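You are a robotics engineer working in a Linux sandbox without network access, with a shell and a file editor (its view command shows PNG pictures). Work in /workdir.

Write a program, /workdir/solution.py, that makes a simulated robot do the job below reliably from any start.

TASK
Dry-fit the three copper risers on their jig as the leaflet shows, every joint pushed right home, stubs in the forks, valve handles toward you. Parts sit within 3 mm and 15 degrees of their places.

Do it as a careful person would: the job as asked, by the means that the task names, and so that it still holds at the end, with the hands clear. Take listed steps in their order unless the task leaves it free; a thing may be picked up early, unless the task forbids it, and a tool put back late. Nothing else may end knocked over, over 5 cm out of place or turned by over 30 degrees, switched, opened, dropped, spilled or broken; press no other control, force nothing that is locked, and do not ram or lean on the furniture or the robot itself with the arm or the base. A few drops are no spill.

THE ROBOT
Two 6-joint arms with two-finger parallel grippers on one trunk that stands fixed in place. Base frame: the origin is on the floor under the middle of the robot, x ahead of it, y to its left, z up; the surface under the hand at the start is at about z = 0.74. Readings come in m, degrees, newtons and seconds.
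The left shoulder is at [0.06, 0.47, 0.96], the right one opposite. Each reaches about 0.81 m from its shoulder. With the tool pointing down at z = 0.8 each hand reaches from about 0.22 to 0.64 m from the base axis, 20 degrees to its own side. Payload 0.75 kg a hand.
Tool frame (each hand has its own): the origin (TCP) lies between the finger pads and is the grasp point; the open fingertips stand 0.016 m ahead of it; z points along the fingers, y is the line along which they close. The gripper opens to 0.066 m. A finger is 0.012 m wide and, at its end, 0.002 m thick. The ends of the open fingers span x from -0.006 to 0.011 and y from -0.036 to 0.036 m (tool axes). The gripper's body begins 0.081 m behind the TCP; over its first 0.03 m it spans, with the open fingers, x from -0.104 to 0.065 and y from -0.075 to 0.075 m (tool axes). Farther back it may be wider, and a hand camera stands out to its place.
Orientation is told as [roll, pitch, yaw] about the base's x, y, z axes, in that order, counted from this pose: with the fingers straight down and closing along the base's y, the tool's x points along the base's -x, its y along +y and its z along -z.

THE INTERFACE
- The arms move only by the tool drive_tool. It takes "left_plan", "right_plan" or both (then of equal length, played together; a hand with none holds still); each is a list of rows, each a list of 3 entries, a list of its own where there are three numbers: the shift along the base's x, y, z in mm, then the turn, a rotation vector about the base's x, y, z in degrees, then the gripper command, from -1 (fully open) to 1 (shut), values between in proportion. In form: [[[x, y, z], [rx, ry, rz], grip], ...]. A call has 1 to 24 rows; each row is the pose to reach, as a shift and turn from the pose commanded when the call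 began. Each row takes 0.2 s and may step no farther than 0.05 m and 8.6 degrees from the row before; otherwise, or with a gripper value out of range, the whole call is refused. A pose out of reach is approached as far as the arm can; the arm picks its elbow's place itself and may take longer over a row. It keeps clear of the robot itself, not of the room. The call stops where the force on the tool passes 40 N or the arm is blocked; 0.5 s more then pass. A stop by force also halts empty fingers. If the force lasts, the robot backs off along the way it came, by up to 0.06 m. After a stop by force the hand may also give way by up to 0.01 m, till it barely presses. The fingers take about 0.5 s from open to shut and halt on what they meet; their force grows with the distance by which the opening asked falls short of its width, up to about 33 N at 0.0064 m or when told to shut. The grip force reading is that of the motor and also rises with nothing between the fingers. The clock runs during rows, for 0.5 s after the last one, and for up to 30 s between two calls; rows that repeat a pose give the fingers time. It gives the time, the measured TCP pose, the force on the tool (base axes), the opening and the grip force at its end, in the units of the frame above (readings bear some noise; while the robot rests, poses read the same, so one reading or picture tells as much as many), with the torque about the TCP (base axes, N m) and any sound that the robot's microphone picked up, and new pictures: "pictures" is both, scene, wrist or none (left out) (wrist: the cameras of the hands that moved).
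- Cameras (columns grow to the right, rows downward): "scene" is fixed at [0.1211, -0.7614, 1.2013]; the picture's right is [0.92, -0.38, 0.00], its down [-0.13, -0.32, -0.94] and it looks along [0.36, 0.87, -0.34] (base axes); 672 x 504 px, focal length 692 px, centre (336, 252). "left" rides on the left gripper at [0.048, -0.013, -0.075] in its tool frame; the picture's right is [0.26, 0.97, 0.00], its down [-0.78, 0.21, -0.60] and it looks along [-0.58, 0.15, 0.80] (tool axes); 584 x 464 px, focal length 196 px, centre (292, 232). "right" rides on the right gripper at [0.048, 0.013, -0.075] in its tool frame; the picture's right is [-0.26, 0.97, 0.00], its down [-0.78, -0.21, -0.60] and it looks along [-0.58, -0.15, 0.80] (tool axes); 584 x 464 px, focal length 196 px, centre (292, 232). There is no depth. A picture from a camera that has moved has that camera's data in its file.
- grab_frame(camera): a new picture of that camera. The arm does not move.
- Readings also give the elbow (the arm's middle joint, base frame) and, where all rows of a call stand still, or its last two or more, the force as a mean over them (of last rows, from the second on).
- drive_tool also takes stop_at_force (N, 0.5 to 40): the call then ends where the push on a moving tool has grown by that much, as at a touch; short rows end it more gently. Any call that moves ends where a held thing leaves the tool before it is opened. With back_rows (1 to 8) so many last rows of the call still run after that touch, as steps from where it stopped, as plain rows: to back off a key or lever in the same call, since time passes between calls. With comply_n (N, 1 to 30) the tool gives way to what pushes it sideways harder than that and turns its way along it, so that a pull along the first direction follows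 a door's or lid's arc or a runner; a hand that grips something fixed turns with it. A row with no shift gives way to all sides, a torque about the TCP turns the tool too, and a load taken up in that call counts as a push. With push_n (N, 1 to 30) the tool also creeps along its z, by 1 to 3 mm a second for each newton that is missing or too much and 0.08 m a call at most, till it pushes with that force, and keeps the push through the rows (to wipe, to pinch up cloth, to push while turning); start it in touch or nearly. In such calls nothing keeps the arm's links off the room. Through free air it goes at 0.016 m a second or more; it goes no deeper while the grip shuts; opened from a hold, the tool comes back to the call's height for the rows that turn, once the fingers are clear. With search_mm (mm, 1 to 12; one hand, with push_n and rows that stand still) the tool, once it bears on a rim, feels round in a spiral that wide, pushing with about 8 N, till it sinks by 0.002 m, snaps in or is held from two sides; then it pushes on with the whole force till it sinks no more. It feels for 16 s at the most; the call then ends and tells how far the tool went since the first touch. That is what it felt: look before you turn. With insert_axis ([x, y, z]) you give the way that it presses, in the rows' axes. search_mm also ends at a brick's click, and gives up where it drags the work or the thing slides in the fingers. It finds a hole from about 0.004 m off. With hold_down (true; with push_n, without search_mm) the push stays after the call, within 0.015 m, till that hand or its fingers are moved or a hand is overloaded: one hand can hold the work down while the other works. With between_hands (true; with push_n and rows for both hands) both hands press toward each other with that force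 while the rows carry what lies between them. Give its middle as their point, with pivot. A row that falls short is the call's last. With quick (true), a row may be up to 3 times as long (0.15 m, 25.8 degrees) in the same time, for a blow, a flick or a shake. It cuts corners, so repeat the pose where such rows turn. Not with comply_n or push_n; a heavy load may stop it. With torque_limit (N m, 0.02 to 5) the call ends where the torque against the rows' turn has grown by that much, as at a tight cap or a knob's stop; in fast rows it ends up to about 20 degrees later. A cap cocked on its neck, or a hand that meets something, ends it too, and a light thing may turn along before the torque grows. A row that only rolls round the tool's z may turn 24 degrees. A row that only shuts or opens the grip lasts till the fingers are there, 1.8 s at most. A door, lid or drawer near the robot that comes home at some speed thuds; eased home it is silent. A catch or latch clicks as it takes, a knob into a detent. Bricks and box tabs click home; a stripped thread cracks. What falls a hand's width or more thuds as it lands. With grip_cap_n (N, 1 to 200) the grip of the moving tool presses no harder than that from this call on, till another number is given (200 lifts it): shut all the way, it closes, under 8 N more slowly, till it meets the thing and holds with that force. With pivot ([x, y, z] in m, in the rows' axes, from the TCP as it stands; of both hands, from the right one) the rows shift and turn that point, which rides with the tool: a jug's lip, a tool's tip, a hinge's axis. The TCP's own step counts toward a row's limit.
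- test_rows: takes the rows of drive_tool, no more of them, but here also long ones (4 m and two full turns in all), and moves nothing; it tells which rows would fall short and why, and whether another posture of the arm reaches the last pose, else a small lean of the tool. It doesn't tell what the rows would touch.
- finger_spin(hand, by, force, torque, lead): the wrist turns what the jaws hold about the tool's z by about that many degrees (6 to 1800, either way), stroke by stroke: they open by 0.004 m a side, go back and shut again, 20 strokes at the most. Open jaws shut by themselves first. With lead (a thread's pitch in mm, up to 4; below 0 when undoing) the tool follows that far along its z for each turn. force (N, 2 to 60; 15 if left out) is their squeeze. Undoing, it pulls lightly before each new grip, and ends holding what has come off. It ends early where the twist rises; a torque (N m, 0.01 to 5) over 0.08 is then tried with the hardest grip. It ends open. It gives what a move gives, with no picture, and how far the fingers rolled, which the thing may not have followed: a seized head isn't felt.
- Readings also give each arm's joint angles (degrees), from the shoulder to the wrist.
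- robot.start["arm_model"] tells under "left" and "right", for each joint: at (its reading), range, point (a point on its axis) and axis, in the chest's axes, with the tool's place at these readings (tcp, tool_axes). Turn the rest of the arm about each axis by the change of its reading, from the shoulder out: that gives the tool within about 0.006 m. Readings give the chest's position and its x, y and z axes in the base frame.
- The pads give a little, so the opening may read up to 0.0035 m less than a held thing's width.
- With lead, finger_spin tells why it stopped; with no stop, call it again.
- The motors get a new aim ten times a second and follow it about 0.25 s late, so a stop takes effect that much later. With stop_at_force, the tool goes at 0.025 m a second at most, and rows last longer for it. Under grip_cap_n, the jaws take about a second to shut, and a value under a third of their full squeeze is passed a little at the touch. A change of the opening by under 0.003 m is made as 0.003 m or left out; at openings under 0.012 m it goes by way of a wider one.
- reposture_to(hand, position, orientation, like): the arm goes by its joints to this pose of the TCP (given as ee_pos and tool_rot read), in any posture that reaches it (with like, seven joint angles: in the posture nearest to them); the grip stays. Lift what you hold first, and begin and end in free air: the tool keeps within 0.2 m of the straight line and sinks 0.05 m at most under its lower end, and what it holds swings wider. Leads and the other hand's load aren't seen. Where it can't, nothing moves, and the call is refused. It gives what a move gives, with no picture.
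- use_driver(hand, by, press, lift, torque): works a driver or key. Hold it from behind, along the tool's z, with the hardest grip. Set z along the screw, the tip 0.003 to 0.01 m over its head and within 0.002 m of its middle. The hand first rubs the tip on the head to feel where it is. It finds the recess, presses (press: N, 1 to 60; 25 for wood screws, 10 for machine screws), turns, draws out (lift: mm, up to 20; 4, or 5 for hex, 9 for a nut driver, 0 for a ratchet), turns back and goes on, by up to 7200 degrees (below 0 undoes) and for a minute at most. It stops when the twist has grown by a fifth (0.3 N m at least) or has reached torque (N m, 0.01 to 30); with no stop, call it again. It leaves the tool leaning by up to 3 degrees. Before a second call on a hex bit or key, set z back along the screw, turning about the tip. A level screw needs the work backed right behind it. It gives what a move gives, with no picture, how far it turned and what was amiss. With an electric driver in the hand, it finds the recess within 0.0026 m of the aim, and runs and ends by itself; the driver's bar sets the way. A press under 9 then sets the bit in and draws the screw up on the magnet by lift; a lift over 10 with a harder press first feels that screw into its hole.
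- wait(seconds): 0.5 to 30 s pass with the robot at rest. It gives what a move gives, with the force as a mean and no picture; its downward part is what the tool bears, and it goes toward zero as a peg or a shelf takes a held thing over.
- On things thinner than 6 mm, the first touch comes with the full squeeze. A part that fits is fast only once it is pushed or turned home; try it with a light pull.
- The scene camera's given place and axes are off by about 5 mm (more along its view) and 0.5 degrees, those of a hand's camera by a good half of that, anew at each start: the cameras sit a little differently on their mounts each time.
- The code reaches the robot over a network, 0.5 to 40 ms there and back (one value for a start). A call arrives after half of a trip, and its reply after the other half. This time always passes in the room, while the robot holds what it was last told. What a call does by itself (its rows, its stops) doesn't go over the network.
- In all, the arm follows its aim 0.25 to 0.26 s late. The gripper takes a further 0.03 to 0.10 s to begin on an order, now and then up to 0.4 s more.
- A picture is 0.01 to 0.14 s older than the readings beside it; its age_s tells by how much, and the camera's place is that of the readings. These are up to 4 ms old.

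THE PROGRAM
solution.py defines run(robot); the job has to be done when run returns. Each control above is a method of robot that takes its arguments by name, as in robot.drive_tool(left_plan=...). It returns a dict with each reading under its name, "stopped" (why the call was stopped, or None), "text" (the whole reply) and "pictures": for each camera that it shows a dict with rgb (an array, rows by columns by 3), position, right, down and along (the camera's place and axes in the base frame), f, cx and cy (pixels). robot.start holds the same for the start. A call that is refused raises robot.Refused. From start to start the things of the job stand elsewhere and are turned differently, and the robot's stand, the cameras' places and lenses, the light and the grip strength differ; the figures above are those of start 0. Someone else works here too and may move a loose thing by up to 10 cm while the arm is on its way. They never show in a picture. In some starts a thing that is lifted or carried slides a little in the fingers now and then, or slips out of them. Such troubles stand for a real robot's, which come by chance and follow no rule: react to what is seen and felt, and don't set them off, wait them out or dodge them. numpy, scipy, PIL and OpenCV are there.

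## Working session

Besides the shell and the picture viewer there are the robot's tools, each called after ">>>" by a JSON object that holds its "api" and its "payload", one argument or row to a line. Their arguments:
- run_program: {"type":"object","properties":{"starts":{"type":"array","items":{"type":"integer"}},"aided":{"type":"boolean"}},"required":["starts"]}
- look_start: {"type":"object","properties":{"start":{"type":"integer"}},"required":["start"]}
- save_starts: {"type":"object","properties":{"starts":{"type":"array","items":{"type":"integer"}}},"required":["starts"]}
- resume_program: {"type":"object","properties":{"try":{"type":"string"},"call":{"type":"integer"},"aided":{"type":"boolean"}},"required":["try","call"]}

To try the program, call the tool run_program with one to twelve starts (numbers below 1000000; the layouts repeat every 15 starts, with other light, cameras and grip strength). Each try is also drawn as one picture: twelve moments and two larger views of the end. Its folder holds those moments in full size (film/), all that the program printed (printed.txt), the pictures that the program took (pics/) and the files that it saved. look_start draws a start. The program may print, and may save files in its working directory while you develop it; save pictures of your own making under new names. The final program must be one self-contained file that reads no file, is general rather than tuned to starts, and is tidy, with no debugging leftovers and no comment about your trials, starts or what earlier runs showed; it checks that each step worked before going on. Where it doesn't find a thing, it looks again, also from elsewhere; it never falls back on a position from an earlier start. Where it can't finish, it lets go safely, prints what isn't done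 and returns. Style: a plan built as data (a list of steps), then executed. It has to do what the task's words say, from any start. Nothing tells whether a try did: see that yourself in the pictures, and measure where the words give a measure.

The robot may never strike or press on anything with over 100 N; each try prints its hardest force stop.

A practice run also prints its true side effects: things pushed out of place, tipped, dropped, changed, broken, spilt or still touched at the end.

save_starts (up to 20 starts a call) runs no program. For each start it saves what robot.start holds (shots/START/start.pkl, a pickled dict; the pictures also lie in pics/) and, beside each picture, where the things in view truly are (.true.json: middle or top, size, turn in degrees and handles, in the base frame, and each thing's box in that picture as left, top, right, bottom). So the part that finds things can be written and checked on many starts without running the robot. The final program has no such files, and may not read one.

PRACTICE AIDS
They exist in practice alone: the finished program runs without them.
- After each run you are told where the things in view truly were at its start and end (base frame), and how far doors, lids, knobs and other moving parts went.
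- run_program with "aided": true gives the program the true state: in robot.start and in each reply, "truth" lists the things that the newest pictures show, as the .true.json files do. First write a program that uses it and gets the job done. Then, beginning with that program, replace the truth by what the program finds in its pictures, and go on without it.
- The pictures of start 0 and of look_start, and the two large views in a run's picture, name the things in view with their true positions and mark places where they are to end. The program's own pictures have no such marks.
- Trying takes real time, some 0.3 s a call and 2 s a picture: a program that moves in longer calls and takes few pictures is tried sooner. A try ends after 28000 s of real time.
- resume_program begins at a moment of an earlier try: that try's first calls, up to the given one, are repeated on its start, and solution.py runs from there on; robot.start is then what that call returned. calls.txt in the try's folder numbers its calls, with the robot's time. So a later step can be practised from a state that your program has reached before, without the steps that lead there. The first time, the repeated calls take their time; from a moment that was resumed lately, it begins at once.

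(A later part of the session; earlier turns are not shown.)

```bash
cd /workdir && cat src/a_base.py src/b_shapes.py src/c_arms.py
```

```text
"""Dry-fits the three copper risers on their jig.

Both hands first photograph the bench. The pictures calibrate the arms and give the places of the jig, the
leaflet and the parts. Then the steps in PLAN are done in turn: one hand brings a part to its joint, the other
hand's camera measures part and joint, and the part is eased in, pushed home and checked in new pictures.

Lengths are in metres and angles in radians, except in the tables of shapes (mm) and where a name says degrees.
"""
import itertools
from collections import Counter, namedtuple
from functools import cached_property

import cv2
import numpy as np
from scipy.linalg import block_diag
from scipy.sparse.csgraph import dijkstra
from scipy.spatial import ConvexHull
from scipy.spatial.transform import Rotation

MM, DEG = 1e-3, np.pi / 180
X, Y, Z = np.eye(3)
RNG = np.random.default_rng(0)


class Trouble(Exception):
    """A step did not work out."""


# ---------------------------------------------------------------- frames

def norm(v):
    return np.linalg.norm(v, axis=-1)


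def unit(v):
    return v / np.maximum(norm(v), 1e-12)[..., None]


def turn(axis, angle):
    """Rotation matrices about a coordinate axis (0, 1 or 2)."""
    c, s = np.cos(angle), np.sin(angle)
    i, j = (axis + 1) % 3, (axis + 2) % 3
    R = np.zeros(np.shape(angle) + (3, 3))
    R[..., axis, axis], R[..., i, i], R[..., j, j], R[..., j, i], R[..., i, j] = 1, c, c, s, -s
    return R


def from_rotvec(w):
    return Rotation.from_rotvec(w).as_matrix()


def to_rotvec(R):
    return Rotation.from_matrix(R).as_rotvec()


def frame(R=np.eye(3), p=(0, 0, 0)):
    T = np.zeros(np.broadcast_shapes(np.shape(R)[:-2], np.shape(p)[:-1]) + (4, 4))
    T[..., :3, :3], T[..., :3, 3], T[..., 3, 3] = R, p, 1
    return T


def shift(p):
    return frame(p=p)


def inv(T):
    R = np.swapaxes(T[..., :3, :3], -1, -2)
    return frame(R, -(R @ T[..., :3, 3:])[..., 0])


def apply(T, points):
    return np.asarray(points) @ T[:3, :3].T + T[:3, 3]


def placed(T, points):
    """Points carried by frames, one frame to each point."""
    return (T[..., :3, :3] @ np.asarray(points)[..., None])[..., 0] + T[..., :3, 3]


def twisted(T, x):
    """T shifted by x[:3] and turned about its own origin by x[3:]."""
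    return frame(from_rotvec(x[3:]) @ T[:3, :3], T[:3, 3] + x[:3])


def twist_between(A, B):
    return np.r_[B[:3, 3] - A[:3, 3], to_rotvec(B[:3, :3] @ A[:3, :3].T)]


def angle_between(a, b):
    return np.arccos(np.clip((unit(a) * unit(b)).sum(-1), -1, 1))


def swing(a, b):
    """The least rotation that takes direction a to direction b."""
    return from_rotvec(unit(np.cross(a, b)) * angle_between(a, b)[..., None])


def grid(*axes):
    return [a.ravel() for a in np.meshgrid(*axes, indexing="ij")]


def leaning(azimuth, tilt, roll):
    """Tool axes that lean from straight down toward an azimuth. Roll 0 has the camera under the fingers."""
    return turn(2, azimuth) @ turn(1, -tilt) @ np.diag([-1.0, 1, -1]) @ turn(2, roll)


# ---------------------------------------------------------------- arm kinematics

UPPER, FORE, HAND, CRANK = np.hypot(0.3, 0.06), 0.3, 0.1997, np.arctan2(0.06, 0.3)
TOOL_AXES = turn(1, np.pi / 2)
LOWEST = np.radians([-120, -80, 20, -171, 12, -171])
HIGHEST = np.radians([120, 69.5, 165, 171, 120, 171])


def chain(shoulder, q):
    """Tool frame, and a point and the direction of each joint's axis."""
    q = np.moveaxis(q, -1, 0)
    waist = turn(2, q[0])
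    elbow = shoulder + (waist @ turn(1, q[1] + CRANK))[..., 2] * UPPER
    fore = waist @ turn(1, q[1] + q[2] - np.pi / 2) @ turn(0, q[3])
    wrist = elbow + fore[..., 0] * FORE
    hand = fore @ turn(1, q[4]) @ turn(0, q[5])
    base = shoulder + 0 * elbow
    points = np.stack([base, base, elbow, wrist, wrist, wrist], -2)
    axes = np.stack([waist[..., 2], waist[..., 1], waist[..., 1], fore[..., 0], fore[..., 1], hand[..., 0]], -2)
    return frame(hand @ TOOL_AXES, wrist + hand[..., 0] * HAND), points, axes


def inverse(shoulder, T):
    """Joint angles for tool frames, with the wrist bent the positive way; NaN out of reach."""
    w = T[..., :3, 3] - T[..., :3, 2] * HAND - shoulder
    cosine = (norm(w) ** 2 - UPPER ** 2 - FORE ** 2) / (2 * UPPER * FORE)
    bend = np.arccos(np.where(np.abs(cosine) < 1, cosine, np.nan))
    waist = np.arctan2(w[..., 1], w[..., 0])
    lift = np.arctan2(norm(w[..., :2]), w[..., 2]) - np.arctan2(FORE * np.sin(bend), UPPER + FORE * cosine)
    M = turn(1, np.pi / 2 - lift - bend) @ turn(2, -waist) @ T[..., :3, :3] @ TOOL_AXES.T
    return np.stack([waist, lift - CRANK, bend + CRANK, np.arctan2(M[..., 1, 0], -M[..., 2, 0]),
                     np.arccos(M[..., 0, 0].clip(-1, 1)), np.arctan2(M[..., 0, 1], M[..., 0, 2])], -1)


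def strain(q):
    """How awkward postures are: 0 well inside the joints' ranges, infinite outside."""
    room = np.nan_to_num(np.minimum(q - LOWEST, HIGHEST - q), nan=-1) / DEG
    cost = (np.clip(1 - room / [20, 15, 30, 15, 15, 15], 0, 1) ** 2).sum(-1)
    return np.where(room.min(-1) > 0, cost, np.inf)


# ---------------------------------------------------------------- solids
# A solid tells its distance from points, whether it hides them, its surface, and its outline as seen from an eye.

class Rod:
    """A cylinder from a to b. `lines` names its visible edges: s sides, a and b rims, A and B bores."""

    def __init__(self, a, b, diameter, lines="sab", bore=0):
        self.a, self.b, self.lines = np.array(a) * MM, np.array(b) * MM, lines
        self.radius, self.bore, self.length = diameter * MM / 2, bore * MM / 2, norm(self.b - self.a)
        self.axis = unit(self.b - self.a)
        self.across = np.linalg.svd(self.axis[None])[2][1:]
        self.corners = np.vstack([end + self.radius * self.ring(1, 0.4) for end in (self.a, self.b)])

    def ring(self, radius, step):
        t = np.linspace(0, 2 * np.pi, max(8, int(2 * np.pi * radius / step)), endpoint=False)
        return np.c_[np.cos(t), np.sin(t)] @ self.across

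    def surface(self, step):
        ring = self.ring(self.radius, step)
        return np.vstack([c + self.radius * ring for c in np.linspace(self.a, self.b, int(self.length / step) + 2)]
                         + [c + self.radius / 2 * ring[::2] for c in (self.a, self.b)])

    def distance(self, points):
        d = points - self.a
        along = d @ self.axis
        side = np.sqrt(np.maximum(np.einsum("ij,ij->i", d, d) - along ** 2, 0)) - self.radius
        end = np.abs(along - self.length / 2) - self.length / 2
        return np.minimum(np.maximum(side, end), 0) + np.sqrt(np.maximum(side, 0) ** 2 + np.maximum(end, 0) ** 2)

    def hides(self, points, eye, grow):
        o, d = points - self.a, eye - points
        o_along, d_along = o @ self.axis, d @ self.axis + 1e-12
        o, d = o - o_along[..., None] * self.axis, d - d_along[..., None] * self.axis
        a, b, c = (d * d).sum(-1) + 1e-15, (o * d).sum(-1), (o * o).sum(-1) - (self.radius + grow) ** 2
        root = np.sqrt(np.maximum(b * b - a * c, 0))
        t0, t1 = (-grow - o_along) / d_along, (self.length + grow - o_along) / d_along
        enter = np.maximum((-b - root) / a, np.minimum(t0, t1))
        leave = np.minimum((-b + root) / a, np.maximum(t0, t1))
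        return np.maximum(enter, 0) < np.minimum(leave, 1)

    def outline(self, eye, step):
        """Pairs of points on the edges and the edges' directions there."""
        toward = eye - self.a - (eye - self.a) @ self.axis * self.axis
        if "s" in self.lines and norm(toward) > 1.2 * self.radius:
            c, toward = self.radius / norm(toward), unit(toward)
            n = max(2, int(self.length / step))
            spine = self.a + np.outer((np.arange(n) + 0.5) / n, self.b - self.a)
            for sign in (1, -1):
                out = c * toward + sign * np.sqrt(1 - c * c) * np.cross(self.axis, toward)
                yield spine + self.radius * out, np.tile(self.axis, (n, 1))
        for key in self.lines.replace("s", ""):
            radius = self.radius if key.islower() else self.bore
            ring = self.ring(radius, step)
            yield (self.a if key in "aA" else self.b) + radius * ring, np.cross(self.axis, ring)


class Hull:
    """The convex hull of some corners. It shows its sharp edges and its silhouette."""

    def __init__(self, corners, lines=True, sharp=40 * DEG):
        self.corners, self.lines = np.array(corners, float) * MM, lines
        hull = ConvexHull(self.corners)
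        self.planes, self.faces = np.unique(hull.equations.round(7), axis=0), self.corners[hull.simplices]
        folds = [(np.delete(hull.simplices[i], k), (i, j)) for i, others in enumerate(hull.neighbors)
                 for k, j in enumerate(others) if i < j and hull.equations[i, :3] @ hull.equations[j, :3] < 0.999]
        ends, sides = np.moveaxis(folds, 1, 0)
        self.edges, self.sides = self.corners[ends], hull.equations[sides]
        self.sharp = angle_between(self.sides[:, 0, :3], self.sides[:, 1, :3]) > sharp

    def surface(self, step):
        u, v = grid(*[np.linspace(0, 1, int(2 * np.ptp(self.corners, axis=0).max() / step) + 2)] * 2)
        points = np.vstack([self.corners] + [np.linspace(a, b, 60) for a, b in self.edges]
                           + [np.c_[u, v, 1 - u - v][u + v <= 1] @ face for face in self.faces])
        return points[np.unique((points / step).round(), axis=0, return_index=True)[1]]

    def distance(self, points):
        return (self.planes[:, :3] @ points.T + self.planes[:, 3:]).max(0)

    def hides(self, points, eye, grow):
        height = points @ self.planes[:, :3].T + self.planes[:, 3] - grow
        slope = (eye - points) @ self.planes[:, :3].T + 1e-12
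        t = -height / slope
        return np.where(slope < 0, t, 0).max(-1).clip(0) < np.where(slope > 0, t, 1).min(-1).clip(max=1)

    def outline(self, eye, step):
        for a, b in self.edges[self.sharp | ((self.sides @ np.r_[eye, 1]).prod(1) < 0)] if self.lines else ():
            n = round(norm(b - a) / step)
            if n:
                yield a + np.outer((np.arange(n) + 0.5) / n, b - a), np.tile(unit(b - a), (n, 1))


def box(xs, ys, zs, lines=True):
    return Hull(list(itertools.product(xs, ys, zs)), lines)


def upright(z0, z1, diameter, lines="sab", bore=0):
    return Rod((0, 0, z0), (0, 0, z1), diameter, lines, bore)


def lathe(profile, sides=16):
    """A smooth solid through rings given as (height, diameter)."""
    return Hull([turn(2, 2 * np.pi * i / sides) @ (0, d / 2, z) for z, d in profile for i in range(sides)], sharp=55 * DEG)


class Shape:
    """A union of solids. When it moves, points `step` mm apart stand for it and keep `pad` mm of extra room."""

    def __init__(self, *solids, step=4, pad=0):
        self.solids, self.step, self.pad = solids, step * MM, pad * MM
        corners = np.vstack([s.corners for s in solids])
        self.middle, self.half = (corners.min(0) + corners.max(0)) / 2, np.ptp(corners, axis=0) / 2

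    @cached_property
    def skin(self):
        points = np.vstack([s.surface(self.step) for s in self.solids])
        return points[self.distance(points) > -0.5 * MM]

    @cached_property
    def bunches(self):
        bunches = [self.skin]
        while len(bunches[0]) > 20:
            bunches = [half for b in bunches for half in np.array_split(b[b[:, np.ptp(b, axis=0).argmax()].argsort()], 2)]
        return np.array([np.resize(b, (20, 3)) for b in bunches])

    def distance(self, points):
        return np.min([s.distance(points) for s in self.solids], axis=0)

    def hides(self, T, points, eye, grow):
        back = inv(T)
        points, eye = apply(back, points), apply(back, eye)
        near = norm(np.cross(self.middle - eye, unit(points - eye))) < norm(self.half) + 3 * MM
        if near.any():
            eye = np.broadcast_to(eye, points.shape)[near]
            near[near] = np.any([s.hides(points[near], eye, grow) for s in self.solids], axis=0)
        return near

    def outline(self, T, eye, step):
        eye = apply(inv(T), eye)
        points, directions = zip(*[line for s in self.solids for line in s.outline(eye, step)])
        return apply(T, np.vstack(points)), np.vstack(directions) @ T[:3, :3].T


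class Thing:
    """A shape at a place."""

    def __init__(self, name, shape, T):
        self.name, self.shape, self.T = name, shape, T

    @property
    def middle(self):
        return apply(self.T, self.shape.middle)


def clearance(movers, things, enough):
    """How far, up to `enough`, shapes stay from the things. `movers` pairs each shape with its frames."""
    frames = np.stack([T for _, T in movers], 1)
    owner = np.repeat(np.arange(len(movers)), [len(shape.bunches) for shape, _ in movers])
    bunches, pads = np.vstack([shape.bunches for shape, _ in movers]), np.array([s.pad for s, _ in movers])[owner]
    radii = norm(bunches - bunches.mean(1, keepdims=True)).max(1) + pads
    centres = np.hstack([shape.bunches.mean(1) @ np.swapaxes(T[:, :3, :3], 1, 2) + T[:, None, :3, 3] for shape, T in movers])
    room = np.full(len(frames), enough)
    for thing in things if len(frames) else ():
        back, shape = inv(thing.T), thing.shape
        local = apply(back, centres.reshape(-1, 3)).reshape(centres.shape)
        x, y, z = np.moveaxis(np.abs(local - shape.middle) - shape.half, -1, 0)
        i, k = np.nonzero((np.maximum(np.maximum(x, y), z) - radii < room[:, None]) & (room[:, None] > -5 * MM))
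        if len(i):
            close = shape.distance(local[i, k]) - radii[k] < room[i]
            i, k = i[close], k[close]
            T = back @ frames[i, owner[k]]
            points = bunches[k] @ np.swapaxes(T[:, :3, :3], 1, 2) + T[:, None, :3, 3]
            np.minimum.at(room, i, shape.distance(points.reshape(-1, 3)).reshape(-1, 20).min(1) - pads[k])
    return room


def overlap(part, things, depth):
    points = apply(part.T, np.vstack([part.shape.skin] + [solid.corners.mean(0) for solid in part.shape.solids]))
    return any(thing.shape.distance(apply(inv(thing.T), points)).min() < -depth for thing in things
               if norm(thing.middle - part.middle) < norm(thing.shape.half) + norm(part.shape.half))


def hidden(points, eye, things, grow=0):
    return np.any([t.shape.hides(t.T, points, eye, grow) for t in things] + [np.zeros(points.shape[:-1], bool)], axis=0)


# ---------------------------------------------------------------- the gripper (tool frame, mm)

FINGERS = [Shape(Hull([(x * k, sign * y, z) for k in (1, -1) for x, ys, z in (
    (5.3, (0.8, 3), 16), (28, (6.6, 27), -50), (20, (8, 27), -76)) for y in ys])) for sign in (1, -1)]
PALM = Shape(box((-25, 25), (-75, 75), (-100, -76)), box((25, 65), (-28, 28), (-105, -68)),
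             box((-110, -25), (-22, 22), (-140, -85)), box((-35, 35), (-40, 40), (-235, -100)), step=11, pad=4)
FOREARM = Shape(Rod((0, 0, 0), (-300, 0, 0), 70), step=22, pad=10)
OPEN = 0.066
EYE, GAZE = np.array([48, 0, -75]) * MM, np.array([-0.59, 0, 0.81])


def hand(T, opening):
< truncated lines 345-453 >
... wing = [(x, y, 24.5 + z) for y in (-3.2, 3.2) for x, z in (
        (-19, 0), (-23, 20), (-26, 21), (-32, 21), (-35, 18), (-23, -20), (-26, -21), (-32, -21), (-35, -18))]
    return Kind([upright(0, 13, 21.4, "sa"), upright(13, 27, 26, "sa"), lathe([(27, 29), (36, 29)], 6),
                 upright(36, 49, 21.4, "sbB", 16.5), box((-34.5, -16.5), (-7, 7), (17.3, 31.7)), Hull(wing, sharp=100 * DEG)],
                on_axis((7, 43), 21.4) + on_axis([20], 26) + [(np.array([-29, 0, 38]), Z, 6.4, 180)],
                [STANDING, FLAT, FLAT.T], None, False)


def arrester():
    return Kind([upright(0, 22, PIPE, "sa"), lathe([(20.5, 15), (26, 26.2), (69, 26.2), (75, 23), (78.5, 15), (79.5, 6)], 20)],
                on_axis((33, 42, 51, 60, 66), 26), [STANDING, LYING])


def flange(y=0):
    return Rod((0, y, 0), (0, y, 4), 48, "b"), Rod((0, y, 4), (0, y, COLLAR), 22.3, "sbB", 16)


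JIG = Shape(box((-80, 35), (-120, 120), (-BOARD, 0)),
            *[box((-50, -46), y + np.array(ys), zs) for y in RISERS.values()
              for ys, zs in (((-14, 14), (0, 79)), ((-14, -9), (79, 93)), ((9, 14), (79, 93)))])
FLANGE = Shape(*flange())
TOPS = {"flange": COLLAR + 1, "medium tube": 65, "long tube": 95, "short tube": 45, "tee": 50, "red valve": 49, "blue valve": 49}
BRANCHES = {"tee": 25, "elbow": LEG}
KINDS = {
    "medium tube": tube(65, [STANDING, LYING]), "long tube": tube(95, [LYING]),
    "short tube": tube(45, [STANDING, LYING]), "tee": tee(), "elbow": elbow(),
    "cap": Kind([upright(0, 14.5, SLEEVE)], on_axis((8, 11), SLEEVE), [STANDING, LYING]),
    "red valve": valve(), "blue valve": valve(), "arrester": arrester(),
}


def outlet(base, part):
    """Where a part sits when it is home, in the frame of the one that takes it (both by name)."""
    if part == "long tube":
        return frame(turn(1, -np.pi / 2), np.array([SOCKET - BRANCHES[base], 0, BRANCHES[base]]) * MM)
    return shift((TOPS[base] - SOCKET) * MM * Z)


# What stands fixed round the jig, in the jig's frame: the bench, the tube rack and cradle, and the next stations.
BENCH_HEIGHT = 0.74
BENCH = Shape(box((-312, 500), (-900, 900), (-60, -BOARD), False))
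RACK = Shape(box((-155, 32), (152, 239), (-BOARD, 10)))
RACK_HOLES = shift(np.array([(x, y, -12.5) for x in (-137, -89, -41, 7) for y in (172, 218)]) * MM)
CRADLE = Shape(box((-125, 13), (-218, -160), (-BOARD, -12)))
NEIGHBOURS = [Shape(box(xs, ys, (-BOARD, top), False)) for xs, ys, top in (
    ((-136, -10), (304, 357), 78), ((-10, 50), (304, 357), 28), ((-58, 58), (400, 700), 150), ((-180, -128), (380, 700), 60),
    ((-258, -222), (332, 700), 10), ((-270, -148), (-362, -260), 14), ((-98, 18), (-340, -302), 40), ((-200, 60), (-700, -380), 110))]
PLINTH = Shape(box((-300, 205), (-700, 700), (0, 840), False))


# ---------------------------------------------------------------- driving soft joints

STIFFNESS = np.array([95.0, 265, 250, 52, 130, 30])
MOMENTS = (5.7, 2.3, 0.9)
NUDGE = np.radians([0, 0, 0, 0, 0, 2.0])
PARK = np.radians([0, -20, 100, 0, 80, 0])


class Arm:
    """One arm. `q` is where its joints truly stand, `aim` what the robot has been told, as it counts them."""

    def __init__(self, name, reading):
        self.name, self.sign = name, 1 if name == "right" else -1
        self.shoulder = np.array([0.06, -0.47 * self.sign, 0.96])
        self.offset, self.mount = np.zeros(6), np.zeros(6)
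        self.friction = np.radians([0.25, 0.8, 0.45, 0.06, 0.05, 0.3])
        self.doubt = np.tile(np.diag([0.5, 0.1]) ** 2 * DEG ** 2, (6, 1, 1))
        self.opening, self.held, self.grip, self.grasp, self.bias = OPEN, None, None, None, np.eye(4)
        self.read(reading)
        self.aim = self.counted - self.sag(self.counted)
        picture = reading["pictures"][name]
        axes = Rotation.from_matrix(np.array([picture[key] for key in ("right", "down", "along")]).T).as_matrix()
        self.lens = inv(self.read_pose) @ frame(axes, picture["position"])

    def read(self, reading):
        def get(key):
            return np.array(reading[f"{self.name}_{key}"], float)

        coarse = np.radians(get("joint angles"))[[0, 1, 3, 4, 5, 6]] * [self.sign, 1, 1, self.sign, 1, self.sign]
        R = Rotation.from_euler("xyz", get("tool_rot"), degrees=True).as_matrix() @ leaning(0, 0, 0)
        self.read_pose = frame(R, get("ee_pos"))
        self.counted = coarse
        J = self.jacobian(coarse) / np.array([0.1 * MM] * 3 + [0.04 * DEG] * 3)[:, None]
        miss = twist_between(self.pose(coarse), self.read_pose) / np.array([0.1 * MM] * 3 + [0.04 * DEG] * 3)
        self.counted = coarse + np.linalg.solve(J.T @ J + np.eye(6) / (0.04 * DEG) ** 2, J.T @ miss)
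        self.width = float(get("width"))
        if self.held:
            self.held.T = self.pose() @ self.grip

    @property
    def q(self):
        return self.counted + self.offset

    def pose(self, q=None):
        return chain(self.shoulder, self.q if q is None else q)[0]

    def camera(self, q=None):
        return self.pose(q) @ twisted(self.lens, self.mount)

    def movers(self, q, opening, load=True):
        """The shapes of forearm, gripper and load, with their frames in the postures q."""
        T, points, axes = chain(self.shoulder, q)
        along, across = axes[..., 3, :], axes[..., 4, :]
        forearm = frame(np.stack([along, across, np.cross(along, across)], -1), points[..., 3, :])
        return hand(T, opening) + [(FOREARM, forearm)] + ([(self.held.shape, T @ self.grip)] if load and self.held else [])

    def things(self, q=None):
        return [Thing(self.name, shape, T) for shape, T in self.movers(self.q if q is None else q, self.width, False)]

    def solve(self, T):
        return inverse(self.shoulder, T)

    def jacobian(self, q, point=(0, 0, 0)):
        T, points, axes = chain(self.shoulder, q)
        return np.vstack([np.cross(axes, apply(T, point) - points).T, axes.T])

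    def sag(self, q):
        """How far the arm's weight bends each joint."""
        T, points, axes = chain(self.shoulder, q)
        links = (points[..., 2, :] - points[..., 1, :], points[..., 3, :] - points[..., 2, :], T[..., :3, 2])
        return sum(moment * (axes * np.cross(unit(link), -Z)[..., None, :]).sum(-1) * (np.arange(6) < joints)
                   for link, moment, joints in zip(links, MOMENTS, (2, 3, 6))) / STIFFNESS

    def line(self, T, start=None):
        """Postures along the straight line to the tool frame T."""
        q = self.q if start is None else start
        A = self.pose(q)
        x = twist_between(A, T)
        n = int(max(norm(x[:3]) / (8 * MM), norm(x[3:]) / (4 * DEG))) + 1
        path = self.solve(np.array([twisted(A, x * (i + 1) / n) for i in range(n)]))
        if not np.abs(np.diff(np.vstack([q, path]), axis=0)).max() < 45 * DEG:
            raise Trouble(f"the {self.name} arm cannot follow a straight line there")
        return path

    def trim(self, T, point, axis=Z, slack=0.3 * MM):
        """A posture close by that puts a point of the tool as T does. Stiff joints stay put where they can."""
        across = np.eye(3) - np.outer(axis, axis)
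        W = block_diag(across / (0.25 * MM) + np.outer(axis, axis) / slack, np.eye(3) / (0.8 * DEG))
        options = []
        for moving in itertools.product((False, True), repeat=3):
            q, use = self.q, np.array(moving + (True,) * 3)
            for _ in range(3):
                A = self.pose(q)
                miss = W @ np.r_[apply(T, point) - apply(A, point), twist_between(A, T)[3:]]
                J = (W @ self.jacobian(q, point))[:, use]
                damping = 1 / (8 * DEG) ** 2
                step = np.linalg.solve(J.T @ J + damping * np.eye(use.sum()), J.T @ miss + damping * (self.q - q)[use])
                q[use] += step
            options.append((((miss - J @ step) ** 2).sum() + np.dot(moving, (1, 1, 2)), q))
        return min(options, key=lambda option: option[0])[1]

    def schedule(self, path, pace, push=None):
        """Aims that make the joints follow a path against their friction and exert a force at its end."""
        knots = np.vstack([self.q, path])
        count = (np.abs(np.diff(knots, axis=0)).max(1) / (2 * DEG)).astype(int) + 1
        fine = np.vstack([knots[:1]] + [np.linspace(a, b, n + 1)[1:] for a, b, n in zip(knots, knots[1:], count)])
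        T = self.pose(fine)
        steps = np.max([norm(np.diff(T[:, :3, 3], axis=0)) / pace,
                        norm(to_rotvec(T[1:, :3, :3] @ np.swapaxes(T[:-1, :3, :3], 1, 2))) / min(7 * DEG, pace / 0.15),
                        np.abs(np.diff(fine, axis=0)).max(1) / (10 * DEG)], axis=0)
        s = np.r_[0, np.cumsum(steps + 1e-9)]
        n = int(s[-1]) + 2
        speed = np.minimum(np.minimum(np.arange(1, n + 1) / 1.5, np.arange(n, 0, -1) / 2.5), 1)
        at = np.cumsum(speed) / speed.sum() * s[-1]
        rows = np.stack([np.interp(at, s, column) for column in fine.T], 1)
        moves = np.diff(np.vstack([self.q, rows]), axis=0)
        ways, way = [], np.zeros(6)
        for move in moves:
            way = np.where(np.abs(move) > 1e-5, np.sign(move), way)
            ways.append(way)
        way = way * (np.ptp(fine, axis=0) > 0.02 * DEG)
        ways = np.array(ways) * np.abs(way)
        extra = self.aim + self.sag(self.counted) - self.counted
        aims = []

        def add(q, wanted, rate):
            nonlocal extra
            gap = wanted - extra
            extra = extra + gap / max(1, np.abs(gap).max() / rate)
            aims.append(q - self.offset - self.sag(q - self.offset) + extra)
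            return np.abs(gap).max() > rate

        load = 0 if push is None else self.jacobian(rows[-1], push[1])[:3].T @ push[0] / STIFFNESS
        while pace < 20 * MM and add(self.q, self.friction * ways[0] + load, 0.5 * DEG):
            pass
        for q, sense in zip(rows, ways):
            add(q, self.friction * sense + load, 0.8 * DEG)
        while add(rows[-1], self.friction * way + load, 0.5 * DEG):
            pass
        if push is None:
            add(rows[-1], self.friction * way, 0.5 * DEG)
            while add(rows[-1], 0, 0.3 * DEG):
                pass
            if pace < 20 * MM:
                aims += [aims[-1] + NUDGE, aims[-1] - NUDGE, aims[-1]]
        return np.array(aims), way

    def stir(self, q, point, axis, radii):
        """Changes of aim that circle a point of the tool round an axis, by the joints that move easily."""
        J, ease = self.jacobian(q, point), np.array([0.25, 0, 0, 1, 1, 1])
        A = np.vstack([np.linalg.svd(axis[None])[2][1:] @ J[:3], 0.3 * axis @ J[:3], 0.02 * J[3:]]) * ease
        phase = np.arange(len(radii)) + RNG.uniform(0, 2 * np.pi)
        circle = np.c_[np.cos(phase), np.sin(phase)] * np.array(radii)[:, None] * MM
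        changes = ease * (np.linalg.solve(A.T @ A + 0.015 ** 2 * np.eye(6), A.T)[:, :2] @ circle.T).T
        return changes + (ease > 0) * np.clip(3 * np.diff(changes, axis=0, prepend=0), -self.friction, self.friction)

    def learn(self, start, goal, way):
        """After a free move: correct the record of the aim and of the friction by where the joints came to rest."""
        drift = 0.06 * DEG + 0.01 * min(np.abs(goal - start).max(), 30 * DEG)
        self.doubt[:, 0, 0] += drift ** 2
        for j in np.nonzero(way)[0]:
            miss = self.q[j] - goal[j]
            if abs(self.q[j] - start[j]) > 0.06 * DEG or miss * way[j] < -0.1 * DEG:
                h = np.array([1, -way[j]])
                gain = self.doubt[j] @ h / (h @ self.doubt[j] @ h + (0.12 * DEG) ** 2)
                self.doubt[j] -= np.outer(gain, h @ self.doubt[j])
                self.aim[j] += gain[0] * miss
                self.friction[j] = np.clip(self.friction[j] + gain[1] * np.clip(miss, -0.5 * DEG, 0.5 * DEG), 0, 1.6 * DEG)
        rest = self.counted - self.sag(self.counted)
        self.aim = np.clip(self.aim, rest - self.friction - 0.3 * DEG, rest + self.friction + 0.3 * DEG)


class Body:
    """Both arms, and the calls that move them."""

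    def __init__(self, robot):
        self.robot = robot
        self.left, self.right = self.arms = [Arm(name, robot.start) for name in ("left", "right")]

    def other(self, arm):
        return self.left if arm is self.right else self.right

    def play(self, aims):
        """Send rows of aims to the robot."""
        count = max(map(len, aims.values()))
        for first in range(0, count, 24):
            plans = {}
            for arm, rows in aims.items():
                rows = rows[np.minimum(np.arange(first, min(first + 24, count)), len(rows) - 1)]
                origin, arm.aim = arm.pose(arm.aim), rows[-1].copy()
                twists = [twist_between(origin, T) for T in arm.pose(rows)]
                plans[arm.name + "_plan"] = [[(x[:3] / MM).tolist(), (x[3:] / DEG).tolist(), 1 - 2 * arm.opening / OPEN]
                                             for x in twists]
            reply = self.robot.drive_tool(**plans)
            for arm in self.arms:
                arm.read(reply)
            stop = reply["stopped"] or next((key for key in reply if "out of reach" in key), None)
            if stop:
                for arm in aims:
                    arm.aim = arm.counted - (0 if "measured one" in stop else arm.sag(arm.counted))
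                    arm.doubt[:, 0, 0] += (0.5 * DEG) ** 2
                raise Trouble(stop)

    def move(self, paths, pace=30 * MM, free=True):
        """Follow joint paths at `pace` per row. Moves through free air teach the arms their friction."""
        starts = {arm: arm.q for arm in paths}
        plans = {arm: arm.schedule(np.atleast_2d(path), pace) for arm, path in paths.items()}
        self.play({arm: aims for arm, (aims, _) in plans.items()})
        for arm, path in paths.items() if free else ():
            arm.learn(starts[arm], np.atleast_2d(path)[-1], plans[arm][1])

    def slide(self, arm, T, pace=12 * MM, free=True):
        self.move({arm: arm.line(T)}, pace, free)

    def settle(self, arm, T, point, axis, within, slack):
        """Trim the arm till a point of the tool is where T puts it, `within` across an axis and `slack` along it."""
        for _ in range(4):
            miss, askew = apply(T, point) - apply(arm.pose(), point), norm(twist_between(arm.pose(), T)[3:])
            if norm(np.cross(miss, axis)) < within and abs(miss @ axis) < slack and askew < 2 * DEG:
                return
            self.move({arm: arm.trim(T, point, axis, slack)}, 4 * MM)

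    def push(self, arm, T, force, radii=()):
        """Move toward T while pressing the held part along its axis with a force, then stir its tip."""
        tip, axis, path = arm.grip[:3, 3], arm.held.T[:3, 2], arm.line(T)
        aims = arm.schedule(path, 2.5 * MM, (-force * axis, tip))[0]
        self.play({arm: np.vstack([aims, aims[-1] + arm.stir(path[-1], tip, axis, (*radii, 0))])})

    def set_jaws(self, arm, opening):
        arm.opening = opening
        self.play({arm: np.tile(arm.aim, (2, 1))})
```

```bash
cd /workdir && sed -n 196,310p src/b_shapes.py
```

```text
EYE, GAZE = np.array([48, 0, -75]) * MM, np.array([-0.59, 0, 0.81])


def hand(T, opening):
    """The gripper's shapes with their frames."""
    return [(PALM, T)] + [(finger, T @ shift(np.multiply.outer(opening, side * Y / 2)))
                          for finger, side in zip(FINGERS, (1, -1))]


def fingers(opening):
    return [Thing("finger", shape, T) for shape, T in hand(np.eye(4), opening)[1:]]


def lowest(T, opening):
    """The height of the gripper's lowest corner."""
    palm, finger = np.vstack([s.corners for s in PALM.solids]), np.vstack([f.solids[0].corners for f in FINGERS])
    return T[:, 2, 3] + np.minimum((palm @ T[:, 2, :3].T).min(0) - 2 * PALM.pad,
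                                   (finger @ T[:, 2, :3].T).min(0) - np.abs(T[:, 2, 1]) * opening / 2)


# ---------------------------------------------------------------- the kit (mm)

SOCKET, PIPE, BORE, SLEEVE = 12.7, 15.9, 14.0, 17.3
RISERS = {"hot": 80, "cold": 0, "return": -80}
COLLAR, BOARD, LEG = 22, 18, 28.5


class Kind(Shape):
    """A kind of part. Its origin is the middle of the end that goes on first, and it goes on along its -z.

    `holds` are the places to take it by (middle, axis, width, degrees between grasps round the axis),
    `flip` turns it into its own likeness, and `rests` are the ways it stands or lies on the bench.
    """

    def __init__(self, solids, holds, rests, flip=None, round=True):
        super().__init__(*solids)
        self.holds, self.round = holds, round
        self.likenesses = np.array([np.eye(4)] + ([] if flip is None else [flip]))
        self.rests = [frame(R, -(R @ self.middle) * (1, 1, 0) - Z * (self.skin @ R[2]).min()) for R in rests]

    def spins_freely(self, T):
        """Whether turning the part about the vertical changes nothing."""
        return self.round and abs(T[2, 2]) > 0.9

    @cached_property
    def grasps(self):
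        """The ways to hold the part with no other touch: tool frame, width held, and the middle of the hold."""
        rows = []
        for middle, axis, diameter, step in self.holds:
            spin, lean, depth = grid(np.arange(0, 360, 360 if self.round else step), np.arange(-170, 181, 10), (2, 8, 12))
            R = swing(Z, axis) @ turn(2, spin * DEG) @ leaning(0, lean * DEG, 0)
            rows += [(T, diameter * MM, middle * MM) for T in frame(R, (middle - R[:, :, 2] * depth[:, None]) * MM)]
        grasps = np.rec.array(rows, dtype=[("tool", float, (4, 4)), ("width", float), ("middle", float, 3)])
        for back, wider, need in ((0, 0, -0.3), (0, 10, 2), (15, 10, 2), (30, 10, 2)):
            movers = hand(grasps.tool @ shift(-back * MM * Z), grasps.width + wider * MM)
            grasps = grasps[clearance(movers, [Thing("", self, np.eye(4))], 3 * MM) > need * MM]
        return grasps

    @cached_property
    def carrying(self):
        """What each grasp costs for carrying: a shallow hold, a hold far from the middle."""
        grasps = self.grasps
        return (norm(grasps.middle - grasps.tool[:, :3, 3]) / (14 * MM)) ** 2 + norm(grasps.middle - self.middle) / (60 * MM)

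    @cached_property
    def joining(self):
        """What each grasp costs at a joint: also a long lever, and a poor view of the joint from the hand's camera."""
        grasps = self.grasps
        eyes = placed(grasps.tool, EYE)
        toward = unit(eyes * (1, 1, 0) + 1e-6)
        probes = np.stack([(10 * np.cos(a) * toward + 10 * np.sin(a) * np.cross(Z, toward) + z * Z) * MM
                           for a in (-1.3, 0, 1.3) for z in (3, -5)], 1)
        local = placed(inv(grasps.tool)[:, None], probes)
        unseen = (hidden(local, EYE, fingers(np.median(grasps.width)), 2 * MM) | (angle_between(local - EYE, GAZE) > 47 * DEG)
                  | self.hides(np.eye(4), probes, eyes[:, None], -1.5 * MM))
        return (self.carrying + norm(grasps.middle) / (18 * MM) + 4 * grasps.tool[:, 2, 1] ** 2
                + 4 * unseen.mean(1) + 3 * unit(eyes)[:, 2] ** 4)


STANDING, LYING, FLAT = np.eye(3), turn(1, np.pi / 2), turn(0, np.pi / 2)


def on_axis(heights, diameter):
    return [(z * Z, Z, diameter, 15) for z in heights]


def end_for_end(length):
    return frame(turn(0, np.pi), length * MM * Z)


def tube(length, rests):
    return Kind([upright(0, length, PIPE, "sabAB", BORE)], on_axis(np.arange(length - 6, 10, -7), PIPE),
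                rests, end_for_end(length))


def tee():
    return Kind([upright(0, SOCKET, SLEEVE, "saA", 16), upright(SOCKET, 50 - SOCKET, 16.2, "s"),
                 upright(50 - SOCKET, 50, SLEEVE, "sbB", 16), Rod((0, 0, 25), (SOCKET - 25, 0, 25), 16.2, "s"),
                 Rod((SOCKET - 25, 0, 25), (-25, 0, 25), SLEEVE, "sbB", 16)],
                on_axis((6, 44), SLEEVE) + [(np.array([-19, 0, 25]), X, SLEEVE, 15)], [FLAT, STANDING], end_for_end(50), False)


def elbow():
    t, r = np.linspace(0, np.pi / 2, 5), LEG - SOCKET
    bend = np.c_[r * np.cos(t) - r, 0 * t, SOCKET + r * np.sin(t)]
    return Kind([upright(0, SOCKET, SLEEVE, "saA", 16), Rod((-r, 0, LEG), (-LEG, 0, LEG), SLEEVE, "sbB", 16)]
                + [Rod(a, b, 16.2, "s") for a, b in zip(bend, bend[1:])],
                on_axis([7], SLEEVE) + [(np.array([7 - LEG, 0, LEG]), X, SLEEVE, 15)], [FLAT],
                frame(np.array([Z, -Y, X]), LEG * MM * (Z - X)), False)


def valve():
    wing = [(x, y, 24.5 + z) for y in (-3.2, 3.2) for x, z in (
        (-19, 0), (-23, 20), (-26, 21), (-32, 21), (-35, 18), (-23, -20), (-26, -21), (-32, -21), (-35, -18))]
    return Kind([upright(0, 13, 21.4, "sa"), upright(13, 27, 26, "sa"), lathe([(27, 29), (36, 29)], 6),
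```

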